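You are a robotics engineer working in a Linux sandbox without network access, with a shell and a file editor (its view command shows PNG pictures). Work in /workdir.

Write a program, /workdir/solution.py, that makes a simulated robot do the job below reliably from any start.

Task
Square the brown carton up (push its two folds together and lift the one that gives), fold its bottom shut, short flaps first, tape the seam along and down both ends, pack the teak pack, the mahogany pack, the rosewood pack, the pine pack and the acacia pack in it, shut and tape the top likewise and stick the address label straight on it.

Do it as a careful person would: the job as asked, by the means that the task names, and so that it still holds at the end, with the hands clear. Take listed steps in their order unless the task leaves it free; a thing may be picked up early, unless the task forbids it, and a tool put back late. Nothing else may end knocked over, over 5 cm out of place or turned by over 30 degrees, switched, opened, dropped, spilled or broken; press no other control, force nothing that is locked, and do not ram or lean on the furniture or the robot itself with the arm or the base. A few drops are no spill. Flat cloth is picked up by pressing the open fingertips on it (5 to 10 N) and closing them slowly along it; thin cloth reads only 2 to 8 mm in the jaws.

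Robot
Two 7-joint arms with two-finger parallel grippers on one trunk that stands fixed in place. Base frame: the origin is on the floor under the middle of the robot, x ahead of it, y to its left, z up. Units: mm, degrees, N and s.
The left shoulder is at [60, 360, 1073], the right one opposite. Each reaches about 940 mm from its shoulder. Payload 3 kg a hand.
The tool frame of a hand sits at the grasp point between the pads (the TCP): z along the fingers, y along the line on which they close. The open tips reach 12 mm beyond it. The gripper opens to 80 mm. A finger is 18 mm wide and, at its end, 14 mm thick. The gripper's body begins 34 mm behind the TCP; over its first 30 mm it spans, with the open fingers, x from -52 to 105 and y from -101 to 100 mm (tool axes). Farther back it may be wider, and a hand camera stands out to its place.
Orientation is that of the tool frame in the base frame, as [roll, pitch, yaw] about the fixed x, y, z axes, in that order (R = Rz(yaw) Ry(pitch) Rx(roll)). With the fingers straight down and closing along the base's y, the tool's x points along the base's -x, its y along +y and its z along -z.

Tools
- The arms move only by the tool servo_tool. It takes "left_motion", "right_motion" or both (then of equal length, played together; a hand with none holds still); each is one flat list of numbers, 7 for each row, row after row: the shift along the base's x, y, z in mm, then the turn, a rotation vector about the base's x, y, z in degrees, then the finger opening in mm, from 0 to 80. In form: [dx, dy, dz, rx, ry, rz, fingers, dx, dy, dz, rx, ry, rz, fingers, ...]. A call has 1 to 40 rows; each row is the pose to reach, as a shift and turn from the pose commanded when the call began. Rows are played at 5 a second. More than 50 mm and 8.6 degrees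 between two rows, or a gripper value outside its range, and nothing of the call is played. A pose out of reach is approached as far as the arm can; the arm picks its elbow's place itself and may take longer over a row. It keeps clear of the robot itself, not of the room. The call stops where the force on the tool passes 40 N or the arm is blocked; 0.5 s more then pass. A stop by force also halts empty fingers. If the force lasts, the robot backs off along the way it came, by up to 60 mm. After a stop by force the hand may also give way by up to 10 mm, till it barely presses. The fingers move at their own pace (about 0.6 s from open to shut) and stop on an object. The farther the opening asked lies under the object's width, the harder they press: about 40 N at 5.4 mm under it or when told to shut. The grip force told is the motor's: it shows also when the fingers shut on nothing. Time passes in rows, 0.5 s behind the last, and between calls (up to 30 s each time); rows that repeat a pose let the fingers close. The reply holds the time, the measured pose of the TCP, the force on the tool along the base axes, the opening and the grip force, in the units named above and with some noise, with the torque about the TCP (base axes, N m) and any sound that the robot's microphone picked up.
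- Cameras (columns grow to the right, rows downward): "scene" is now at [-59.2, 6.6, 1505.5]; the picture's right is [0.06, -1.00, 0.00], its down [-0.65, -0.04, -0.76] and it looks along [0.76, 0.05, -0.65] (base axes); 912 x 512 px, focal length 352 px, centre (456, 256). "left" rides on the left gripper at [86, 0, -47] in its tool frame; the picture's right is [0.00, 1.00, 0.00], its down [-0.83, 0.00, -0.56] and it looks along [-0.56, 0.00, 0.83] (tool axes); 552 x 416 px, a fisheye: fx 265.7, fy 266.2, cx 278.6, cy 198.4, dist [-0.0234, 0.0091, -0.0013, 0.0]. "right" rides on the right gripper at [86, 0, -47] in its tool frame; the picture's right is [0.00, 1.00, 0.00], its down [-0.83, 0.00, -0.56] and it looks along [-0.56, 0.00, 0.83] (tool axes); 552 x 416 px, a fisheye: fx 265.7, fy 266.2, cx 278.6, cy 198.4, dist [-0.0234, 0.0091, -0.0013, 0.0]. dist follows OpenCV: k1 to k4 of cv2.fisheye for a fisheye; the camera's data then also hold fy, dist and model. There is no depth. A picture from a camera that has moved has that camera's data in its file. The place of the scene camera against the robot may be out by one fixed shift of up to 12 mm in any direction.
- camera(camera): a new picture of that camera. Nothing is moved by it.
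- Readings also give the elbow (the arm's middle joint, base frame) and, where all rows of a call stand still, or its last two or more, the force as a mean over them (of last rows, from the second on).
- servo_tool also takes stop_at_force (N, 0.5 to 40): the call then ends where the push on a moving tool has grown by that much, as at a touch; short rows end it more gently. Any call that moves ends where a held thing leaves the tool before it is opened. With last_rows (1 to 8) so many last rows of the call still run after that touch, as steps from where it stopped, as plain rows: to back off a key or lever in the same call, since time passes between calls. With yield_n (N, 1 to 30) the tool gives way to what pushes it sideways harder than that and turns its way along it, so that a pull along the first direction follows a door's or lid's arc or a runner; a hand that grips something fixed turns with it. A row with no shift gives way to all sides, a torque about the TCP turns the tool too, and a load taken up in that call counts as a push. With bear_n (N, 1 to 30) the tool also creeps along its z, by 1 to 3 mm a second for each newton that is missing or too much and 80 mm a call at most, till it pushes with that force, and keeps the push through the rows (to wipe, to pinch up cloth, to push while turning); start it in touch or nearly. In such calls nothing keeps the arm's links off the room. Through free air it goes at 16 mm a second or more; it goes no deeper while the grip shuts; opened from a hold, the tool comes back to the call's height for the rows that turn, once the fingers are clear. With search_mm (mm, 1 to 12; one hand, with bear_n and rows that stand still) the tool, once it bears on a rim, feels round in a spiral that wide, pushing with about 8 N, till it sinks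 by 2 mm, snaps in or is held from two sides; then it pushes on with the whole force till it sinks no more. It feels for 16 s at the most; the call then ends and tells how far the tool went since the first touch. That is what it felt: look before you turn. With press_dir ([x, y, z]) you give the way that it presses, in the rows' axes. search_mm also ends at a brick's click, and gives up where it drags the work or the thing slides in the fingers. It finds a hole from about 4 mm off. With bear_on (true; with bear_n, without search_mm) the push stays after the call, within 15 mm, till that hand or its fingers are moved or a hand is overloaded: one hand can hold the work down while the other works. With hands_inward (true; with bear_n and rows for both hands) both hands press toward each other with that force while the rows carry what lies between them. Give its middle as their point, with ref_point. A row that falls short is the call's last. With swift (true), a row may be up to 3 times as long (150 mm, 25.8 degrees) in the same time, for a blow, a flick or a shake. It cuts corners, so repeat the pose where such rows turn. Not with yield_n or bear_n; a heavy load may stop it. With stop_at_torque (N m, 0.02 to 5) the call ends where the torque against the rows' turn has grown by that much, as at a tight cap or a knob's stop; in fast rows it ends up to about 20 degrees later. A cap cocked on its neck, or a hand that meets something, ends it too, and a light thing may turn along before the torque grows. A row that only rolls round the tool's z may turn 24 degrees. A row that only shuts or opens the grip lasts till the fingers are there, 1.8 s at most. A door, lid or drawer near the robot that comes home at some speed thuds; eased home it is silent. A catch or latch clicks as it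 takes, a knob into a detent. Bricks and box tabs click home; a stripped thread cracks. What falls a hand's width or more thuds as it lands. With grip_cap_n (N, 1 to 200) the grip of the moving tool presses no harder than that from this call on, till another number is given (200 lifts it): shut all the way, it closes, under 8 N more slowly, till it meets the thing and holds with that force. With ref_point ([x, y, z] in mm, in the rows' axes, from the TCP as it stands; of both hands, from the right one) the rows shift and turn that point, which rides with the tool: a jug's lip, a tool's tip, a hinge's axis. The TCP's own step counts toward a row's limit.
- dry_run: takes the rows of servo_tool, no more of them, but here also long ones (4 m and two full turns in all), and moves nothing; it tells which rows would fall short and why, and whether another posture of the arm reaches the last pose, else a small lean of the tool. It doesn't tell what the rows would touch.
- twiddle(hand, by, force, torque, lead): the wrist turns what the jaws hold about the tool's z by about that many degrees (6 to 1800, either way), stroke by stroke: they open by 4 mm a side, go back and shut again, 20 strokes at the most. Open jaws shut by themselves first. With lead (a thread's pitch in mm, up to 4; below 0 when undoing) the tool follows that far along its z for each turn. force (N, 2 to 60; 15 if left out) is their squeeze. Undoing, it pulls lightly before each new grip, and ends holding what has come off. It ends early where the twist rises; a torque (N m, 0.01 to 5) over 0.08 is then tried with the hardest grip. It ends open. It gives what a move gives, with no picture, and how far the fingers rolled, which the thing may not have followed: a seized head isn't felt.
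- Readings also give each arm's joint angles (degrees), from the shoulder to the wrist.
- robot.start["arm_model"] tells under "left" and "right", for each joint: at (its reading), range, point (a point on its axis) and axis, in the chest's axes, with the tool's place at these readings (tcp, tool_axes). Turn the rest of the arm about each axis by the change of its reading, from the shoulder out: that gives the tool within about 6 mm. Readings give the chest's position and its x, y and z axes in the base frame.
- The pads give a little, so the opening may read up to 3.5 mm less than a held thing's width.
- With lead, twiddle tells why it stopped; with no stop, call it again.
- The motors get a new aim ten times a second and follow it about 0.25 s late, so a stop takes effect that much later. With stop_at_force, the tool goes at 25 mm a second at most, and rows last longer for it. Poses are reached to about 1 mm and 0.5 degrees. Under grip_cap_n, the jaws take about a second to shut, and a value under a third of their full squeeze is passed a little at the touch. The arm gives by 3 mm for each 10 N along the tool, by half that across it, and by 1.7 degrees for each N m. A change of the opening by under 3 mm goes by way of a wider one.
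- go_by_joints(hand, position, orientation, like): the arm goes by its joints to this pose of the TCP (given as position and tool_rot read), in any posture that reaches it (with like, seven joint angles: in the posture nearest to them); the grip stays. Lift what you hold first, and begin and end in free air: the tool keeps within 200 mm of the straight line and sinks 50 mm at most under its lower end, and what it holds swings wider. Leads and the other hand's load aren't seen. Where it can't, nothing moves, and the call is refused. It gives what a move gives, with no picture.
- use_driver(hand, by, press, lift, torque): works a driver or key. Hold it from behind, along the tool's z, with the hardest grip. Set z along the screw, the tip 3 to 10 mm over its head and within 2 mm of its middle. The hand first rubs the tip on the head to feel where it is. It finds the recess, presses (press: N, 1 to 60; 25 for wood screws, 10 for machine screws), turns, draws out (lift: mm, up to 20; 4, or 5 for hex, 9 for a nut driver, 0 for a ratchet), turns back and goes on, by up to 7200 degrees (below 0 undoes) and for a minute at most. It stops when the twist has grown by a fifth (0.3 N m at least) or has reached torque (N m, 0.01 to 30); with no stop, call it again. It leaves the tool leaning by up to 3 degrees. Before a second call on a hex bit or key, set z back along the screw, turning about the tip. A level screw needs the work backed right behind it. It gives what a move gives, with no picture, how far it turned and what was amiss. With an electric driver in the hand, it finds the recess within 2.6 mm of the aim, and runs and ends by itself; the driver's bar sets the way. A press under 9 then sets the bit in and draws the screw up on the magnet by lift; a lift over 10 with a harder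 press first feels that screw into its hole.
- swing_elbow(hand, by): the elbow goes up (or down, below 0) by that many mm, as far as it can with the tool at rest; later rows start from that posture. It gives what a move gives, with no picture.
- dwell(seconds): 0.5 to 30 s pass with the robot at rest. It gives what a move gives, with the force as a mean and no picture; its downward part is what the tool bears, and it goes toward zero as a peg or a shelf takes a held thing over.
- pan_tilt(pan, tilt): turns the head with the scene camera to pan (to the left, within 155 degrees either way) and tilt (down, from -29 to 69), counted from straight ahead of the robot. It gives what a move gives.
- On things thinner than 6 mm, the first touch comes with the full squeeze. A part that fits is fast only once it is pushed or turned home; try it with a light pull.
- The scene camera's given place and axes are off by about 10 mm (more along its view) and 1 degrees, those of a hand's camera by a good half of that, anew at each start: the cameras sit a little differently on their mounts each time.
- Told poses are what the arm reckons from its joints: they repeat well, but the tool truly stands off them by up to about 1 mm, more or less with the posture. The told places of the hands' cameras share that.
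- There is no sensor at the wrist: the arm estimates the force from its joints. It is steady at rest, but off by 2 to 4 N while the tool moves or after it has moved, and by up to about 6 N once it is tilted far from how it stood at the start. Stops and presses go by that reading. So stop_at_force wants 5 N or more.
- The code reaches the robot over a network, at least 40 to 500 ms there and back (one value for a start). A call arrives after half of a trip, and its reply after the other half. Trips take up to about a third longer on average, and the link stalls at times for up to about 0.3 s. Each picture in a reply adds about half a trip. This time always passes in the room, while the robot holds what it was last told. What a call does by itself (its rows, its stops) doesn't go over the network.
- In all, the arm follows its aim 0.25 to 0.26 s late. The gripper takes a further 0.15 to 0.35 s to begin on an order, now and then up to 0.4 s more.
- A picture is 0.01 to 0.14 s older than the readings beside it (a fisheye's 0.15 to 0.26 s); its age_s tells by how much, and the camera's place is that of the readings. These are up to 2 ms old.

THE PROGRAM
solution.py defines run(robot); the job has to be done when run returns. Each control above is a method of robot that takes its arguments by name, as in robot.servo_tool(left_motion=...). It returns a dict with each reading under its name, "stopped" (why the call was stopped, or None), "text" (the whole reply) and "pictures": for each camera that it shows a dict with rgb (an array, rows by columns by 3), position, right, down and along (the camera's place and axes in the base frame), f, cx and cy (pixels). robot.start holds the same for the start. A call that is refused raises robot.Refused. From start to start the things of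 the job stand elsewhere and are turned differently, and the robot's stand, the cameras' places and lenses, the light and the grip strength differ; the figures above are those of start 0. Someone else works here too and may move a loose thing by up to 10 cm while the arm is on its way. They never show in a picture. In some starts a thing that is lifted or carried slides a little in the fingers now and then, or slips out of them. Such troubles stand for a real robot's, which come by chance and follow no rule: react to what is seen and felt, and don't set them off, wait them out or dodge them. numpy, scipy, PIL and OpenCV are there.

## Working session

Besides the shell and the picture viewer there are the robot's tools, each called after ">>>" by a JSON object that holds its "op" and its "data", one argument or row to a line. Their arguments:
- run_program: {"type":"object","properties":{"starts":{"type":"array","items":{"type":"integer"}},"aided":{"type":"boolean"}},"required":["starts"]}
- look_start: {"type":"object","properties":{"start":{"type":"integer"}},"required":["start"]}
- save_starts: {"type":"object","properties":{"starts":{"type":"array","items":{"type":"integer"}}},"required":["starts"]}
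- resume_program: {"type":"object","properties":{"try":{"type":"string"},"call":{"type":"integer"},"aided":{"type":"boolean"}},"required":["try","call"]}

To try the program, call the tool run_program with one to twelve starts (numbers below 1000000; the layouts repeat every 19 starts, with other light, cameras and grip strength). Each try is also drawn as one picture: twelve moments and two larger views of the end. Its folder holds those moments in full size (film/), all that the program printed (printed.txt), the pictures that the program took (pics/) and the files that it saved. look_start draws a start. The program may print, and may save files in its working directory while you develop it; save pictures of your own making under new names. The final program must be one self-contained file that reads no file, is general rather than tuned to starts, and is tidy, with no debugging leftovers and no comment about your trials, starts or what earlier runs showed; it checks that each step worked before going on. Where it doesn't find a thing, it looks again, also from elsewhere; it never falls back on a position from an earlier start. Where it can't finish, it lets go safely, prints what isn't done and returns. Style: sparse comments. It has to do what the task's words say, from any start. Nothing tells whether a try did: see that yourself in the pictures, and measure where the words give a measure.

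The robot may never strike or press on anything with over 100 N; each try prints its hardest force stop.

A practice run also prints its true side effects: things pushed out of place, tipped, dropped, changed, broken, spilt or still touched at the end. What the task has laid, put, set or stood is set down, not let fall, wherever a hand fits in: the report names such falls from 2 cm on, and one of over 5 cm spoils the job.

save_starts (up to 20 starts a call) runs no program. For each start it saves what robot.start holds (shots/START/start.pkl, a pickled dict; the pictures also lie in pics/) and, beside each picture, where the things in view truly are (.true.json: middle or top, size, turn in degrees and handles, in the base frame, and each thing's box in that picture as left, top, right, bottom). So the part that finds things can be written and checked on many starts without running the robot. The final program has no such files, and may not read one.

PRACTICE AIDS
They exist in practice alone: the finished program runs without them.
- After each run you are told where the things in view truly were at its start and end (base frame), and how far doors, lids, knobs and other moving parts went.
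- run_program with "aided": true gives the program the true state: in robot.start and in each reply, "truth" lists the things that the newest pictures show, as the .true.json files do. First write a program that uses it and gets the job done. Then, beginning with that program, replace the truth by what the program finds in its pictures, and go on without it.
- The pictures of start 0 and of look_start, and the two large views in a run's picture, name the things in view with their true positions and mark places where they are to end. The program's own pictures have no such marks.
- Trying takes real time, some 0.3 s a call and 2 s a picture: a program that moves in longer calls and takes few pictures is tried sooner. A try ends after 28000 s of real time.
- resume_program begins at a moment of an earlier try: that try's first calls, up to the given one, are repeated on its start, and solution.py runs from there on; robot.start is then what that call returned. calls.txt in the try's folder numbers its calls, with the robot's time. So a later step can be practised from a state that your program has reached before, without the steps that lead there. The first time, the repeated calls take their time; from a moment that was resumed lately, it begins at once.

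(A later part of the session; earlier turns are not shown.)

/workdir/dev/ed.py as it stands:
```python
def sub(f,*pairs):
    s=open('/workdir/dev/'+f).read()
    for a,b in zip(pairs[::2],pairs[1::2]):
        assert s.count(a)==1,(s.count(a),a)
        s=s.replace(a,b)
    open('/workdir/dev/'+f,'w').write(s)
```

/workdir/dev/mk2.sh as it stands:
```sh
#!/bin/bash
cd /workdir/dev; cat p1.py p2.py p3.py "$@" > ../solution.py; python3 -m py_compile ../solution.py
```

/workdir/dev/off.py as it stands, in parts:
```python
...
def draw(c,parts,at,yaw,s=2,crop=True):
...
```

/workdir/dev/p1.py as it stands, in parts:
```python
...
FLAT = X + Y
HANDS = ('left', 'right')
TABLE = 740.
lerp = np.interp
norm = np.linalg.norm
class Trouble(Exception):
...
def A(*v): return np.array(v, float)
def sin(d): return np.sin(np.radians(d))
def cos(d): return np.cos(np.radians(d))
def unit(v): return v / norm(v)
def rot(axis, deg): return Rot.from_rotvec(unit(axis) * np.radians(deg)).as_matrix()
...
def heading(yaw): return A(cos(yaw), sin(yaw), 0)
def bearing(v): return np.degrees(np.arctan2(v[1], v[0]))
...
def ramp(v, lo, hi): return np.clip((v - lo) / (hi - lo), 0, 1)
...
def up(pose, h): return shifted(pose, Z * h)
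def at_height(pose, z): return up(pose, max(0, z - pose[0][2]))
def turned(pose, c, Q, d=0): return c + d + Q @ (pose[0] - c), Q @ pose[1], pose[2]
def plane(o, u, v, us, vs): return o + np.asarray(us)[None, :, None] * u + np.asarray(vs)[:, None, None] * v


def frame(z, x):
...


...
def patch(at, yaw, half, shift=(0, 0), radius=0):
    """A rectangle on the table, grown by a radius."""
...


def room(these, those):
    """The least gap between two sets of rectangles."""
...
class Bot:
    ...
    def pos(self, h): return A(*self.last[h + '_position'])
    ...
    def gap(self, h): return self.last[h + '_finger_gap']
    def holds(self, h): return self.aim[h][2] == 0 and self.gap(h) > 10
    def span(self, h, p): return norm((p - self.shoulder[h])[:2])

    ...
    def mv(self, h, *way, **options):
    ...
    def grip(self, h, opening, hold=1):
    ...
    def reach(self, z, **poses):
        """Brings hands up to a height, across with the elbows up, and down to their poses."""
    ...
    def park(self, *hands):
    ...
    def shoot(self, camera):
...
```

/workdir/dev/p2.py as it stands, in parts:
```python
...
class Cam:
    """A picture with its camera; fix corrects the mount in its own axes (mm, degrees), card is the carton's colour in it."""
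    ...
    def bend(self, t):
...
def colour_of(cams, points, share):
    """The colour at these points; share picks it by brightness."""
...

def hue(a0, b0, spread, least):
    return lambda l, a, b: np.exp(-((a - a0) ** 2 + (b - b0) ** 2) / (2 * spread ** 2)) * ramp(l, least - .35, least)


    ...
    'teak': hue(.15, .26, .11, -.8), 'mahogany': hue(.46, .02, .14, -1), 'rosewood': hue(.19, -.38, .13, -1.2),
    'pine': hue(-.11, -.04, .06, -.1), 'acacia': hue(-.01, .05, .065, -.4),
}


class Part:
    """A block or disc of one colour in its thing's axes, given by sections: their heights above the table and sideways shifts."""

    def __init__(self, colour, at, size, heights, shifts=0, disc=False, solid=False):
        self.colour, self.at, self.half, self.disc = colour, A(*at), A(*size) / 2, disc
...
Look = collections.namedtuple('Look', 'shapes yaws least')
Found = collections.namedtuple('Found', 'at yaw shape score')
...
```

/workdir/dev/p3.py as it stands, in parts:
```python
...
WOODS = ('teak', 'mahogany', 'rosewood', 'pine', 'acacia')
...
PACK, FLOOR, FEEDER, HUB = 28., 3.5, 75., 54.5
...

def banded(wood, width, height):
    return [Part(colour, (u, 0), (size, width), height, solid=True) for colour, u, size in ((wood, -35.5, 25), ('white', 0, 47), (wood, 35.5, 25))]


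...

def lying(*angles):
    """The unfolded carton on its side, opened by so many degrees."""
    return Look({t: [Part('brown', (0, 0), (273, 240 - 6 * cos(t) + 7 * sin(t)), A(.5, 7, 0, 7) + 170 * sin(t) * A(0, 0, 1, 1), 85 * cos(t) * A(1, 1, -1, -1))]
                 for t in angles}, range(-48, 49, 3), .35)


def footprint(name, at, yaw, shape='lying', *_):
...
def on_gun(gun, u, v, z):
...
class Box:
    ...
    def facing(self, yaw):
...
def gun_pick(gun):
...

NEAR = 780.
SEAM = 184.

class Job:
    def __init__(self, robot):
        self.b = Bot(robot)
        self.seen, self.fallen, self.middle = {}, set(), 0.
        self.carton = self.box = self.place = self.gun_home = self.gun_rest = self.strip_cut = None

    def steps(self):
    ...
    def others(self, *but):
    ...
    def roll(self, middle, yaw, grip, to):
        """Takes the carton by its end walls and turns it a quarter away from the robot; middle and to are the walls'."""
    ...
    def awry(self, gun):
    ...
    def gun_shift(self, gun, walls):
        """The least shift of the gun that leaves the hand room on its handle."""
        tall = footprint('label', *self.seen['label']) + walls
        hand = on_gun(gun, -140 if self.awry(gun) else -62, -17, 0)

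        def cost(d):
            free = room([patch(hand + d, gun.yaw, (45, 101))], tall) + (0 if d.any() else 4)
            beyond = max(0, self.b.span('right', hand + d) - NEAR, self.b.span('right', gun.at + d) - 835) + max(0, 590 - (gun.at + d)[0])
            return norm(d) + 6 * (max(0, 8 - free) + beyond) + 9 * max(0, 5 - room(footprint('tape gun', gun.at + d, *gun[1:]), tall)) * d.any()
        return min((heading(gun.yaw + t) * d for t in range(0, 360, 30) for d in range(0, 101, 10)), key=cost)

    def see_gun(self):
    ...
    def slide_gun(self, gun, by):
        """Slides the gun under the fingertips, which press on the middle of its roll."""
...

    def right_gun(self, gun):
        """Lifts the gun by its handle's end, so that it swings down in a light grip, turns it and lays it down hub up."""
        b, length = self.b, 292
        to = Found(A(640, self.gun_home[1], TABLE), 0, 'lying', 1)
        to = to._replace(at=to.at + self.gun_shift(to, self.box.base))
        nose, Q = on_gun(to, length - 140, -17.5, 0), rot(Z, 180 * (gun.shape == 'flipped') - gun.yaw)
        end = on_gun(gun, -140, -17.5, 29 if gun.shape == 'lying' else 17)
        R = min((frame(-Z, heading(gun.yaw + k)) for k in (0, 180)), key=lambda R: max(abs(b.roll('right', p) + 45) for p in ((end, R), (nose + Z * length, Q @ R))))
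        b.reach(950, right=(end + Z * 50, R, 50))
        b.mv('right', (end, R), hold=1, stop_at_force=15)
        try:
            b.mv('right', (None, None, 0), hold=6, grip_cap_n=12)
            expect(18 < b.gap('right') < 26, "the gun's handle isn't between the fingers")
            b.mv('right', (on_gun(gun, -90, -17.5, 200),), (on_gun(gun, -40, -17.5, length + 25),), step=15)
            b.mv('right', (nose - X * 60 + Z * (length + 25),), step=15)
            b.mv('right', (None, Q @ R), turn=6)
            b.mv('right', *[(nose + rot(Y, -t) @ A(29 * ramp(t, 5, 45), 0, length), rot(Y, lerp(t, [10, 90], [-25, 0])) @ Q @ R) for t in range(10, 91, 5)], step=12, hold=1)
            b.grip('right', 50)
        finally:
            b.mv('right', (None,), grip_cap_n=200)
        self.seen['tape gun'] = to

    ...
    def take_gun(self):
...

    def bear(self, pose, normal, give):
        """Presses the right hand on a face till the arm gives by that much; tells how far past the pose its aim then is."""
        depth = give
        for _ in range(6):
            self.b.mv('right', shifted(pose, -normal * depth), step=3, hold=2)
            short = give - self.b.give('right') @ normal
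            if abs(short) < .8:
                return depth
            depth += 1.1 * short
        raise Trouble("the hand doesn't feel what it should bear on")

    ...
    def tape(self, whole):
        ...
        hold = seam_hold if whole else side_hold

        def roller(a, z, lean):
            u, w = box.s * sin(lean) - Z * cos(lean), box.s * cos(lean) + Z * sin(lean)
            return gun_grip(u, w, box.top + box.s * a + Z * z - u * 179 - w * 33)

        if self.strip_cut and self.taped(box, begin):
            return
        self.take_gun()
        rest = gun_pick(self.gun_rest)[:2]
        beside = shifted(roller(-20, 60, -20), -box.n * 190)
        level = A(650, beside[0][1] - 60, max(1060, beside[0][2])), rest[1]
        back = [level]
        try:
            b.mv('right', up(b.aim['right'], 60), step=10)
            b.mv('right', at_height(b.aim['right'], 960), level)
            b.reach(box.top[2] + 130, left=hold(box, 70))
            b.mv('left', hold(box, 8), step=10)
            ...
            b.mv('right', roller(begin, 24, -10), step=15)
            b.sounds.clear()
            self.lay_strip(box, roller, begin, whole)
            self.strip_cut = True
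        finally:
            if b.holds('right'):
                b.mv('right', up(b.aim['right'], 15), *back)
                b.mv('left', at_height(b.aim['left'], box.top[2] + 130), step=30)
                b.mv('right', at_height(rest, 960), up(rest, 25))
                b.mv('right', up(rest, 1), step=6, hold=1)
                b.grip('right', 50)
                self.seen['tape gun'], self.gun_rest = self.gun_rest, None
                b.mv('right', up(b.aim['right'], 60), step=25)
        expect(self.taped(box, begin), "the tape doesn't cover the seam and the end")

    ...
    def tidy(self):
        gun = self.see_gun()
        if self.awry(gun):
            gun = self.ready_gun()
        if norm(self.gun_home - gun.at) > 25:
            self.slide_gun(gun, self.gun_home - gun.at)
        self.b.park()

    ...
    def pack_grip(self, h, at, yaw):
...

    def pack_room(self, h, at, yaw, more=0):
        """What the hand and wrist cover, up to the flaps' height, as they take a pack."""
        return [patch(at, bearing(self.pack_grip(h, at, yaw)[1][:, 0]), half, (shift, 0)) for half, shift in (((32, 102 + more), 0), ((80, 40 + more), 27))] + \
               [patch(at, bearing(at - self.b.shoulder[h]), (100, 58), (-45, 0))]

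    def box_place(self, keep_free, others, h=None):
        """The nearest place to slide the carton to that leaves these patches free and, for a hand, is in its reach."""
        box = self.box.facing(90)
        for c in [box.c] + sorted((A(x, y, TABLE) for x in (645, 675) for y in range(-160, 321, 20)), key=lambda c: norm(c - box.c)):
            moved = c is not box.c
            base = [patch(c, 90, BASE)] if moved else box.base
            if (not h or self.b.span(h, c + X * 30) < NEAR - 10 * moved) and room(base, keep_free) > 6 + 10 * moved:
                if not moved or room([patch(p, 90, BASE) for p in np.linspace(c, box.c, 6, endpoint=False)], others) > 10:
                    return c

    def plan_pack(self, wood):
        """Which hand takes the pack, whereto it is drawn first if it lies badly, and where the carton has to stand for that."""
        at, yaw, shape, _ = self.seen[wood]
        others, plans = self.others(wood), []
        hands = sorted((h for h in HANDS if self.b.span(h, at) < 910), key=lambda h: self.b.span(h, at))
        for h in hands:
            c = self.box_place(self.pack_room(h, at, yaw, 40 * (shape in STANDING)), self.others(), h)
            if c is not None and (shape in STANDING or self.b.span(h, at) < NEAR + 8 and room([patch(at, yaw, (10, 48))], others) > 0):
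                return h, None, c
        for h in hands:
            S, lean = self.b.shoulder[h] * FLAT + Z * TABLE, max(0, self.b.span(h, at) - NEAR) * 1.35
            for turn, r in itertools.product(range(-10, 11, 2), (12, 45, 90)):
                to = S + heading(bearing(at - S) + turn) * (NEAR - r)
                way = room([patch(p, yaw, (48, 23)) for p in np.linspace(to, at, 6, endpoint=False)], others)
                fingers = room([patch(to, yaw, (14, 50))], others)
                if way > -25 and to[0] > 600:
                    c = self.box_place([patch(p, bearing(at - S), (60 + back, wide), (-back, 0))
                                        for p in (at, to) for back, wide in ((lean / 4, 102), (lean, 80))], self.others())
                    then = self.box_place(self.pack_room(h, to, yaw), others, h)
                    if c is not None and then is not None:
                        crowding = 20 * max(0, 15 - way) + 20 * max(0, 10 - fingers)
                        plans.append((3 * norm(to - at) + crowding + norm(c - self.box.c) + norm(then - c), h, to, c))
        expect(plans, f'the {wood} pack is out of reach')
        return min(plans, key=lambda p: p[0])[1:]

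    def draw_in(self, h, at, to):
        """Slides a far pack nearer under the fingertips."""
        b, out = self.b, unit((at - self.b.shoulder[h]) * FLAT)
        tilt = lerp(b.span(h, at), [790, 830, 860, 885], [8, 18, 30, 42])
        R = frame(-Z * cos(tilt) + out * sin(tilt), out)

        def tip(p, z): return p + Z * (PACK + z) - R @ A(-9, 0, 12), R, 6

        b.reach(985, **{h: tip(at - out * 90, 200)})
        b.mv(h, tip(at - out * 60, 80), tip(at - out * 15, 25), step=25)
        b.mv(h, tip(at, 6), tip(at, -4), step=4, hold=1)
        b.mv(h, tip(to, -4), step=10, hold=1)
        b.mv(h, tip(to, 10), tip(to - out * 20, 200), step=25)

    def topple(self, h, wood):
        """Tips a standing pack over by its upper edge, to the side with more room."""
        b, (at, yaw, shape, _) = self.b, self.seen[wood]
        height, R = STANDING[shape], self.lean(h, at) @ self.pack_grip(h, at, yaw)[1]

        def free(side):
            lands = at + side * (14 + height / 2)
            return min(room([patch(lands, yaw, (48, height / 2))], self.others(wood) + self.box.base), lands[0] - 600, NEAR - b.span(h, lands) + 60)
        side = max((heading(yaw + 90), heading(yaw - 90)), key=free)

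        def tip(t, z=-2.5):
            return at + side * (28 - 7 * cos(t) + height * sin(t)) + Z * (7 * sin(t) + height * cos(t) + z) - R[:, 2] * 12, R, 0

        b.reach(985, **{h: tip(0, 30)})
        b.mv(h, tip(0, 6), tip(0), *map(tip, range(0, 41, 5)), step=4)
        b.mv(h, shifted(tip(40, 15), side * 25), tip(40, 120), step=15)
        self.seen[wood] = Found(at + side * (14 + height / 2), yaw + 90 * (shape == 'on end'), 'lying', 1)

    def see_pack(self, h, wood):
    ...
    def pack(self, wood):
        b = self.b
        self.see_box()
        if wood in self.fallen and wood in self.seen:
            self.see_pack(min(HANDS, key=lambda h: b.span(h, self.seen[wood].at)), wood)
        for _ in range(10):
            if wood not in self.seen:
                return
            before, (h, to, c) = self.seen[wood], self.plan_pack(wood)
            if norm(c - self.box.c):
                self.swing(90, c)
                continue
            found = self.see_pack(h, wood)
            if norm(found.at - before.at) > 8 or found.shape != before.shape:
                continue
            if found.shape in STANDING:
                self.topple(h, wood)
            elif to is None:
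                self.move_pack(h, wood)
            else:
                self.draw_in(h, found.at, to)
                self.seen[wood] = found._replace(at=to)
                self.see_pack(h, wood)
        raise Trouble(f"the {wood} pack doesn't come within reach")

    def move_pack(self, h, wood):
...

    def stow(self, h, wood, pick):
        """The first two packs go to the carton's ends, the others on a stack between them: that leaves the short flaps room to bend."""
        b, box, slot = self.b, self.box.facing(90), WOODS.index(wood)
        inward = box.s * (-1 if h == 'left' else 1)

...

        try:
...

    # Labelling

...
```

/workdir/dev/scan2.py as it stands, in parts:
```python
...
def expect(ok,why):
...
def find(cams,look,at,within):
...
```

```bash
cd /workdir/dev && cp p2.py p2.b4 && python3 - <<'E'
from ed import sub
sub('p2.py', """    'pine': hue(-.11, -.04, .06, -.1), 'acacia': hue(-.01, .05, .065, -.4),
""", """    'pine': hue(-.11, -.04, .06, -.1), 'acacia': hue(-.01, .05, .065, -.4),
    'dim white': lambda l, a, b: ramp(.5 * a + .87 * b, -.1, -.22) * ramp(a, .05, -.05) * ramp(l, -.3, 0),
    'dim teak': lambda l, a, b: ramp(b, .12, .24) * ramp(a, .45, .33) * ramp(l, -.7, -.4),
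    'dim mahogany': lambda l, a, b: ramp(a - b, .18, .36) * ramp(b, -.25, -.12),
    'dim rosewood': lambda l, a, b: ramp(b, -.12, -.26) * ramp(a, 0, .1),
    'dim pine': lambda l, a, b: ramp(l, .1, .4) * ramp(b, -.16, -.07) * ramp(a, -.01, -.06),
    'dim acacia': lambda l, a, b: ramp(l, .1, .4) * ramp(b, -.16, -.06) * ramp(b, .25, .15) * ramp(a, -.08, -.03),
""", '''def hue(a0''', '''def brightened(cam, fix, card_at):
    """A picture of the carton's dim inside, with the card at these points as its measure of colour."""
    card = colour_of([cam], card_at, .4)
    gain = np.float32(90 / card.mean())
    return Cam({**cam.pic, 'rgb': cv2.GaussianBlur(cam.rgb * gain, (0, 0), 1)}, fix, card * gain)


def hue(a0''')
s = open('p3.py').read()
def cut(a, b, new):
    global s
    i = s.index(a); j = s.index(b, i)
    s = s[:i] + new + s[j:]
def rep(a, b):
    global s
    assert s.count(a) == 1, (a, s.count(a))
    s = s.replace(a, b)
cut('def banded(', '\n\nLOOKS', '''def banded(wood, width, height, light=''):
    return [Part(light + colour, (u, 0), (size, width), height, solid=not light) for colour, u, size in ((wood, -35.5, 25), ('white', 0, 47), (wood, 35.5, 25))]
''')
rep('''

def lying(*angles):''', '''PACKED = {wood: Look({top: banded(wood, 46 if top % PACK == 0 else PACK, FLOOR + top, 'dim ') for top in (PACK, 46, 2 * PACK, 3 * PACK)}, range(-90, 90, 8), .5)
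          for wood in WOODS}


def lying(*angles):''')
rep("NEAR = 780.\n", "INWARD = {'left': -1, 'right': 1}\nNEAR = 780.\n")
rep("""        self.seen, self.fallen, self.middle = {}, set(), 0.
""", """        self.seen, self.fallen, self.middle = {}, set(), 0.
        self.free_ends, self.stack = [-1, 1], 0
""")
rep("hand = on_gun(gun, -140 if self.awry(gun) else -62, -17, 0)", "hand = on_gun(gun, -62, -17, 0)")
cut('    def right_gun(', '    def bear(', '''    def gun_spot(self, shape):
        spot = Found(A(640, self.gun_home[1], TABLE), 0, shape, 1)
        return spot._replace(at=spot.at + self.gun_shift(spot, self.box.base))

    def on_handle(self, gun, u, to, turn):
        """The upright hand on the handle, the way round from which its wrist can make that turn."""
        at = on_gun(gun, u, -17.5, 29 if gun.shape == 'lying' else 18)
        return min(((at, frame(-Z, heading(gun.yaw + k)), 50) for k in (0, 180)),
                   key=lambda pose: max(abs(self.b.roll('right', p) + 45) for p in (pose, (to, turn @ pose[1]))))

    def grip_gun(self, pose, cap=200):
        b = self.b
        self.fallen.add('tape gun')
        b.reach(950, right=up(pose, 45))
        b.mv('right', pose, hold=1, stop_at_force=15)
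        b.mv('right', (None, None, 0), hold=3 if cap > 40 else 6, grip_cap_n=cap)
        if not 18 < b.gap('right') < 26:
            b.grip('right', 60)
            raise Trouble("the gun's handle isn't between the fingers")

    def put_gun(self, pose, gun):
        b = self.b
        b.mv('right', up(pose, 16)[:2], step=6)
        with contextlib.suppress(Trouble):
            b.mv('right', up(pose, 1)[:2], step=2.5, hold=1, stop_at_force=12)
        b.grip('right', 50)
        self.seen['tape gun'] = gun
        b.mv('right', up(b.aim['right'], 60), step=25)

    def turn_gun(self, gun):
        """Carries the gun to a free spot and lays it there with its handle toward the robot."""
        b, spot, Q = self.b, self.gun_spot(gun.shape), rot(Z, -gun.yaw)
        pose = self.on_handle(gun, -75, spot.at, Q)
        to = turned(pose, gun.at, Q, spot.at - gun.at)
        self.grip_gun(pose)
        b.mv('right', up(pose, 150)[:2], step=12)
        b.reach(1080, right=up(to, 130)[:2])
        self.put_gun(to, spot)

    def flip_gun(self, gun):
        """Lifts the gun by its handle's end, so that it swings down in a light grip, turns it and lays it down hub up."""
        b, spot, length, Q = self.b, self.gun_spot('lying'), 292, rot(Z, 180 - gun.yaw)
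        nose = on_gun(spot, length - 140, -17.5, 0)
        pose = self.on_handle(gun, -140, nose + Z * length, Q)
        try:
            self.grip_gun(pose, 12)
            b.mv('right', (on_gun(gun, -90, -17.5, 200),), (on_gun(gun, -40, -17.5, length + 25),), (nose - X * 60 + Z * (length + 25),), step=15)
            b.mv('right', (None, Q @ pose[1]), turn=6)
            b.mv('right', *[(nose + rot(Y, -t) @ A(29 * ramp(t, 5, 45), 0, length), rot(Y, lerp(t, [10, 90], [-25, 0])) @ Q @ pose[1]) for t in range(10, 91, 5)],
                 step=12, hold=1)
            b.grip('right', 50)
        finally:
            b.mv('right', (None,), grip_cap_n=200)
        self.seen['tape gun'] = spot

    def ready_gun(self):
        """Sees to it that the gun lies hub up, with room for the hand."""
        for tries in range(7, -1, -1):
            gun = self.see_gun()
            by, end = self.gun_shift(gun, self.box.base), on_gun(gun, -140, -17, 0)
            end_free = room([patch(end, gun.yaw, (35, 101))], footprint('label', *self.seen['label']) + self.box.base) > 5
            if gun.shape == 'flipped' and end_free and self.b.span('right', end) < NEAR - 30:
                self.flip_gun(gun)
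            elif by.any() and tries > 3:
                self.slide_gun(gun, by * 1.1)
            elif self.awry(gun):
                self.turn_gun(gun)
            else:
                return gun
        raise Trouble("the gun doesn't lie as it should")

''')
rep('''        self.take_gun()
        rest =''', '''        gun = self.ready_gun()
        self.gun_rest = self.gun_rest or gun
        self.grip_gun(gun_pick(gun))
        rest =''')
cut("                b.mv('right', at_height(rest, 960), up(rest, 25))", "        expect(self.taped", '''                b.mv('right', at_height(rest, 960), up(rest, 50))
                self.put_gun(rest, self.gun_rest)
                self.gun_rest = None
''')
cut('    def pack_room(', '    def box_place(', '''    def hand_room(self, h, at, facing, more=0):
        """What the hand and wrist cover, up to the flaps' height, with the camera on the side they are facing."""
        return [patch(at, facing, half, (shift, 0)) for half, shift in (((32, 102 + more), 0), ((80, 40 + more), 27))] + \\
               [patch(at, bearing(at - self.b.shoulder[h]), (100, 58), (-45, 0))]

    def pack_room(self, h, at, yaw, more=0):
        return self.hand_room(h, at, bearing(self.pack_grip(h, at, yaw)[1][:, 0]), more)

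''')
rep("others) > 10:\n                    return c", "others) > min(10, room(box.base, others)):\n                    return c")
cut("        for h in hands:\n            S, lean", "    def topple(", '''        for h in hands:
            for to, ways in self.draws(h, at):
                way = room([patch(p, yaw, (48, 23)) for p in np.linspace(to, at, 6, endpoint=False)], others)
                fingers = room([patch(to, yaw, (14, 50))], others)
                cost = 3 * norm(to - at) + 20 * max(0, 15 - way) + 20 * max(0, 10 - fingers)
                if way > -25 and to[0] > 600 and all(cost < plan[0] for plan in plans):
                    then = self.box_place(self.pack_room(h, to, yaw), others, h)
                    for R, covered in ways if then is not None else ():
                        c = self.box_place(covered + [patch(to, yaw, (48, 23))], self.others())
                        if c is not None:
                            plans.append((cost + norm(c - self.box.c) + norm(then - c), h, (to, R), c))
        expect(plans, f'the {wood} pack is out of reach')
        return min(plans, key=lambda p: p[0])[1:]

    def draws(self, h, at):
        """Places to slide a pack to, each with the ways to hold the hand for it and what it then covers."""
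        b, S = self.b, self.b.shoulder[h] * FLAT + Z * TABLE
        out, far = bearing(at - S), b.span(h, at) - NEAR
        places = [S + heading(out + turn) * (NEAR - r) for turn in range(-10, 11, 2) for r in (12, 45, 90)]
        if far > 0:
            tilt = lerp(far, [10, 50, 80, 105], [8, 18, 30, 42])
            R = frame(-Z * cos(tilt) + heading(out) * sin(tilt), heading(out))
            return [(to, [(R, [patch(p, out, (60 + back, wide), (-back, 0)) for p in (at, to) for back, wide in ((far / 3, 102), (far * 1.35, 80))])])
                    for to in places]
        places += [at + heading(t) * d for d in (40, 80, 120) for t in range(0, 360, 45)]
        leaning = {facing: frame(-Z * cos(18) - heading(facing) * sin(18), heading(facing)) for facing in range(0, 360, 90)}
        return [(to, [(R, [q for p in (at, to) for q in self.hand_room(h, p + heading(facing) * 20, facing)]) for facing, R in leaning.items()
                      if all(b.span(h, p + heading(facing) * 90) < NEAR and abs(b.roll(h, (p, R)) + 45) < 150 for p in (at, to))])
                for to in places if b.span(h, to) < NEAR - 10]

    def draw_in(self, h, at, to, R):
        """Slides a pack under the fingertips."""
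        b = self.b
        out = unit((at - b.shoulder[h]) * FLAT) * (b.span(h, at) > NEAR)

        def tip(p, z): return p + Z * (PACK + z) - R @ A(-9 * np.sign(R[2, 0]), 0, 12), R, 6

        b.reach(985, **{h: tip(at - out * 90, 200)})
        b.mv(h, tip(at - out * 60, 80), tip(at - out * 15, 25), step=25)
        b.mv(h, tip(at, 6), tip(at, -4), step=4, hold=1)
        b.mv(h, tip(to, -4), step=10, hold=1)
        b.mv(h, tip(to, 10), tip(to - out * 20, 200), step=25)

''')
cut("        if wood in self.fallen and wood in self.seen:", "            if norm(c - self.box.c):", '''        if wood in self.fallen:
            self.arrange(min(HANDS, key=lambda h: b.span(h, self.box.c)), wood, None)
            if wood in self.seen:
                self.see_pack(min(HANDS, key=lambda h: b.span(h, self.seen[wood].at)), wood)
        for _ in range(10):
            if wood not in self.seen:
                return
            before, (h, draw, c) = self.seen[wood], self.plan_pack(wood)
''')
rep('''            elif to is None:
                self.move_pack(h, wood)
            else:
                self.draw_in(h, found.at, to)
                self.seen[wood] = found._replace(at=to)
''', '''            elif draw is None:
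                self.move_pack(h, wood)
            else:
                self.draw_in(h, found.at, *draw)
                self.seen[wood] = found._replace(at=draw[0])
''')
cut("    def stow(", "    # Labelling", '''    def inside(self, h, a, z, opening=None, off=26.5, lean=0):
        """The hand in the open carton, by a toward the end that is farther from its arm."""
        box = self.box.facing(90)
        inward = box.s * INWARD[h]
        return box.c + box.n * off + inward * a + Z * z, frame(-Z + inward * sin(lerp(a, [17, 26], [0, 8])) - box.n * sin(lean), -box.n), opening

    def enter(self, h, opening=None):
        inside = functools.partial(self.inside, h)
        self.b.reach(975, **{h: inside(0, 215, opening, off=12, lean=6)})
        self.b.mv(h, inside(0, 146, off=12, lean=6), inside(0, 146, off=33, lean=6), inside(0, 118, off=31, lean=3), step=5, stop_at_force=12)

    def stow(self, h, wood, pick):
        b = self.b
        try:
            self.enter(h)
        except Trouble:
            if b.holds(h):
                b.reach(975, **{h: up(pick, 30)})
                b.mv(h, pick, step=8, hold=1)
                b.grip(h, 66)
            else:
                self.seen[wood] = self.seen[wood]._replace(at=(b.pos(h) * .7 + pick[0] * .3) * FLAT + Z * TABLE)
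            raise
        self.arrange(h, wood, self.deposit(h))

    def deposit(self, h):
        """The first two packs go to the carton's ends, the others on a stack between them: that leaves the short flaps room to bend."""
        b, inside = self.b, functools.partial(self.inside, h)
        end = self.free_ends[0] * INWARD[h] if self.free_ends and not self.stack else 0
        a, low = (0, 26, -21)[end], max(34, FLOOR + 25 + self.stack)
        with contextlib.suppress(Trouble):
            b.mv(h, inside(0, max(70, low + 12)), inside(a, low + 12), step=12, hold=1)
            b.mv(h, inside(a, low), step=4, hold=1)
        held = b.holds(h)
        b.grip(h, 58)
        if end and held:
            b.mv(h, inside(a, 55))
            self.shove(h, end, 73, 34)
        b.mv(h, inside(0, b.aim[h][0][2] - TABLE + 2), inside(0, 235), step=30)
        return Found(inside(95 * end, 0)[0], self.box.yaw + 90, self.stack + PACK, held)

    def shove(self, h, end, reach, z):
        """Pushes a pack toward an end with a finger's back, so far from the middle."""
        b, inside = self.b, functools.partial(self.inside, h)
        back, on = (-19, min(17, reach - 14)) if end > 0 else (26, -min(19, reach - 14))
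        with contextlib.suppress(Trouble):
            b.mv(h, inside(back, z + 21, 0), step=20, hold=2)
            b.mv(h, inside(back, z), inside(on, z), step=8)
            b.mv(h, *[inside(on, z, np.clip(2 * (reach - 14 - abs(on)), 0, opening)) for opening in (20, 40, 60, 72, 80)], hold=2)
        b.mv(h, inside(0, z + 2, min(60, b.aim[h][2])))

    def arrange(self, h, wood, laid):
        """Looks for a pack in the carton and, as far as the hand gets at it, brings it to its place; laid is where it was let go of."""
        b, box, inside = self.b, self.box.facing(90), functools.partial(self.inside, h)
        inward, middle = box.s * INWARD[h], inside(0, 0)[0]
        for tries in (3, 2, 1, 0):
            b.park(*set(HANDS) - {h})
            if norm(b.aim[h][0] - inside(0, 235)[0]) > 5:
                b.reach(975, **{h: inside(0, 235, 80)})
            cam = brightened(b.shoot(h), b.mount[h], plane(box.c + Z * 7, box.s, box.n, range(-115, 116, 5), range(-20, 81, 5)))
            found = find([cam], PACKED[wood], box.c, (70, 105))
            if not (found or laid):
                return
            at, yaw, top, _ = found or laid
            u, a, outline = heading(yaw), (at - middle) @ inward, [patch(at, yaw, (48, 23))]
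            half, end = 48 * abs(u @ box.s) + 23 * abs(u @ box.n), 1 if a > 0 else -1
            aside, free = room(outline, [patch(middle, box.yaw, (21, 46))]) > 0, end * INWARD[h] in self.free_ends
            pinch = at + u * np.clip((middle - at) @ u, -35, 35) - middle
            if not (found and tries) or aside and (abs(a) + half > 100 or not free):
                break
            if abs(a) < 14 and top == self.stack + PACK and laid and laid.score and not self.free_ends:
                break
            if abs(u @ box.s) < .45 and abs(pinch @ box.n) < 8 and -34 < pinch @ inward < 39 and top % PACK == 0:
                laid = self.regrip(h, np.clip(pinch @ inward, -21, 26), max(34, FLOOR + top - 3)) or found._replace(score=0)
            elif not self.stack:
                beside = room(outline, [patch(inside(-19 if end > 0 else 26, 0)[0], box.yaw, (14, 9))]) > 2
                self.enter(h, 0)
                self.shove(h, end, min(73, 119 - 2 * half - 46 * (not free)), 34 if beside else FLOOR + top + 11)
                b.mv(h, inside(0, 235), step=30)
                laid = found
            else:
                break
        if not aside:
            self.stack = max(self.stack, top)
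        elif free:
            self.free_ends.remove(end * INWARD[h])
        del self.seen[wood]

    def regrip(self, h, a, z):
        b, inside = self.b, functools.partial(self.inside, h)
        self.enter(h, 80)
        with contextlib.suppress(Trouble):
            b.mv(h, inside(a, 118), inside(a, z), hold=1, stop_at_force=12)
            b.grip(h, 0, hold=3)
            expect(41 < b.gap(h) < 50, "the pack isn't between the fingers")
            b.mv(h, inside(a, max(z, FLOOR + 25 + self.stack) + 14), step=8)
            return self.deposit(h)
        b.grip(h, 80)
        b.mv(h, inside(a, 118), inside(0, 118), inside(0, 235), step=20)

''')
open('p3.py', 'w').write(s)
E
./mk2.sh && cat scan2.py | head -70
```

```text
# mock scan of the whole Job with stubbed perception (dev only)
import sys; sys.path.insert(0,'/workdir/dev')
from mock import Mock
import pickle
for f in ('p1','p2','p3'): exec(open('/workdir/dev/%s.py'%f).read())
np.set_printoptions(precision=0, suppress=True, linewidth=200)
LAY=pickle.load(open('/workdir/dev/layouts.pkl','rb'))
def margins(m,i0=0):
    w={}
    for t,q in m.trace[i0:]:
        for h in HANDS:
            a=m.arm[h]; d=np.minimum(q[h]-a.lo,a.hi-q[h]); d[3]=min(q[h][3]-30,174-q[h][3])
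            if d.min()<w.get(h,(99,))[0]: w[h]=(int(d.min()),'q%d'%(d.argmin()+1))
    return w
_expect=expect
def expect(ok,why):
    if 'out of reach' in why: _expect(ok,why)
class C: pic=None; card=None; tint=[0,0,0]
C.at=lambda s,im,P: np.zeros(P.shape[:2])
Bot.shoot=lambda b,c: C()
Bot.holds=lambda b,h: b.aim[h][2]==0
Bot.gap=lambda b,h: 22
Job.bear=lambda j,pose,n,g: (j.b.mv('right',shifted(pose,-n*g),step=3,hold=2),g)[1]
mount_error=lambda p: np.zeros(6); card_by_table=colour_of=lambda *a: None; Cam=lambda *a: None
W={}
_sq,_lf=Job.squeeze_folds,Job.lift_fold
def sq(j,o,yaw): _sq(j,o,yaw); W['t']=REST; W['o']=o-heading(yaw+90)*170*(cos(2)-cos(10))
def lf(j,o,yaw,t): _lf(j,o,yaw,t); W['t']=92; W['o']=j.carton
Job.squeeze_folds,Job.lift_fold=sq,lf
REST=49
def find(cams,look,at,within):
    shapes=look[0]; j=W['job']; name=next((n for n,v in LOOKS.items() if v[0] is shapes),None) or next((n for n,v in FALLEN.items() if v[0][0] is shapes),None)
    if name is None:
        if 'stuck' in shapes:
            W['stuck']=not W.get('stuck',True)
            if not W['stuck']: return None
        if 'stuck' in shapes or 3 in shapes and 85 in shapes: return Found(j.box.c,j.box.yaw,0,.7)
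        yaw=W['lay']['flat carton'][1]
        return Found(W['o']-heading(yaw+90)*85*cos(W['t']),yaw,W['t'],.7)
    return j.seen[name] if name in j.seen else Found(*W['lay'][name],'lying',.7)
def scan(n,only=None,verbose=False):
    m=Mock(n); j=Job(m); W['job']=j; lay=W['lay']={k:(A(v[0][0],v[0][1],TABLE),v[1]) for k,v in LAY[n].items()}
    if 'tape gun' not in lay: lay['tape gun']=(A(739,-276,TABLE),-7) if n==0 else (A(750,lay['flat carton'][0][1]-370,TABLE),0)
    W['t']=2; W['o']=lay['flat carton'][0]
    out=[]; W['m']=m; W['spans']=[]
    for name,step,*a in j.steps():
        i0,b0,t0=len(m.trace),len(m.bad),m.t
        try: step(*a)
        except Trouble as e: out.append('%s TROUBLE %s'%(name,e)); j.seen.pop(a[0] if a else '',None)
        W['spans'].append((name,i0,len(m.trace)))
        w=margins(m,i0); low={h:v for h,v in w.items() if v[0]<6}
        if low or len(m.bad)>b0 or verbose: out.append('  %s %.0fs %s %s'%(name,m.t-t0,low,m.bad[b0:b0+1]+m.bad[-1:] if len(m.bad)>b0 else ''))
    print('L%d t=%.0f place'%(n,m.t),j.place[:2]); print('\n'.join(out)); sys.stdout.flush()
if __name__=='__main__':
    for n in map(int,sys.argv[1:]): scan(n,verbose=len(sys.argv)==2)
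```

```bash
cd /workdir; ls; ls dev; wc -l dev/p1.py dev/p2.py dev/p3.py solution.py
```

```text
__pycache__
dev
pics
runs
shots
solution.py
start0
a.txt
aid.py
b.txt
box.py
c1.py
cards.pkl
cmp.py
dbg.py
e1.py
e10.py
e11.py
e12.py
e13.py
e14.py
e15.py
e16.py
e17.py
e18.py
e19.py
e2.py
e20.py
e21.py
e22.py
e23.py
e3.py
e4.py
e5.py
e6.py
e7.py
e8.py
e9.py
ed.py
f1.py
f2.py
f3.py
f4.py
f5.py
f6.py
f7.py
g1.py
g2.py
gun.py
job.py
kin.py
last.sh
last2.sh
layouts.pkl
lg.sh
lib0.py
lib1.py
mk.sh
mk2.sh
mkr.py
mock.py
mont.py
off.py
p1.b2
p1.bak
p1.py
p2.b2
p2.b3
p2.b4
p2.bak
p2.py
p3.b2
p3.b3
p3.b4
p3.bak
p3.py
p3.r062
pp.sh
s1.txt
s2.txt
scan.py
scan2.py
see.py
sim.py
sq.py
study.py
t1.py
t10.py
t11.py
t12.py
t13.py
t14.py
t15.py
t16.py
t2.py
t20.py
t21.py
t22.py
t3.py
t4.py
t5.py
t6.py
t7.py
t8.py
t9.py
tools.py
v1.py
v2.py
v3.py
v4.py
x1.py
x2.py
   215 dev/p1.py
   243 dev/p2.py
   997 dev/p3.py
  1455 solution.py
  2910 total
```

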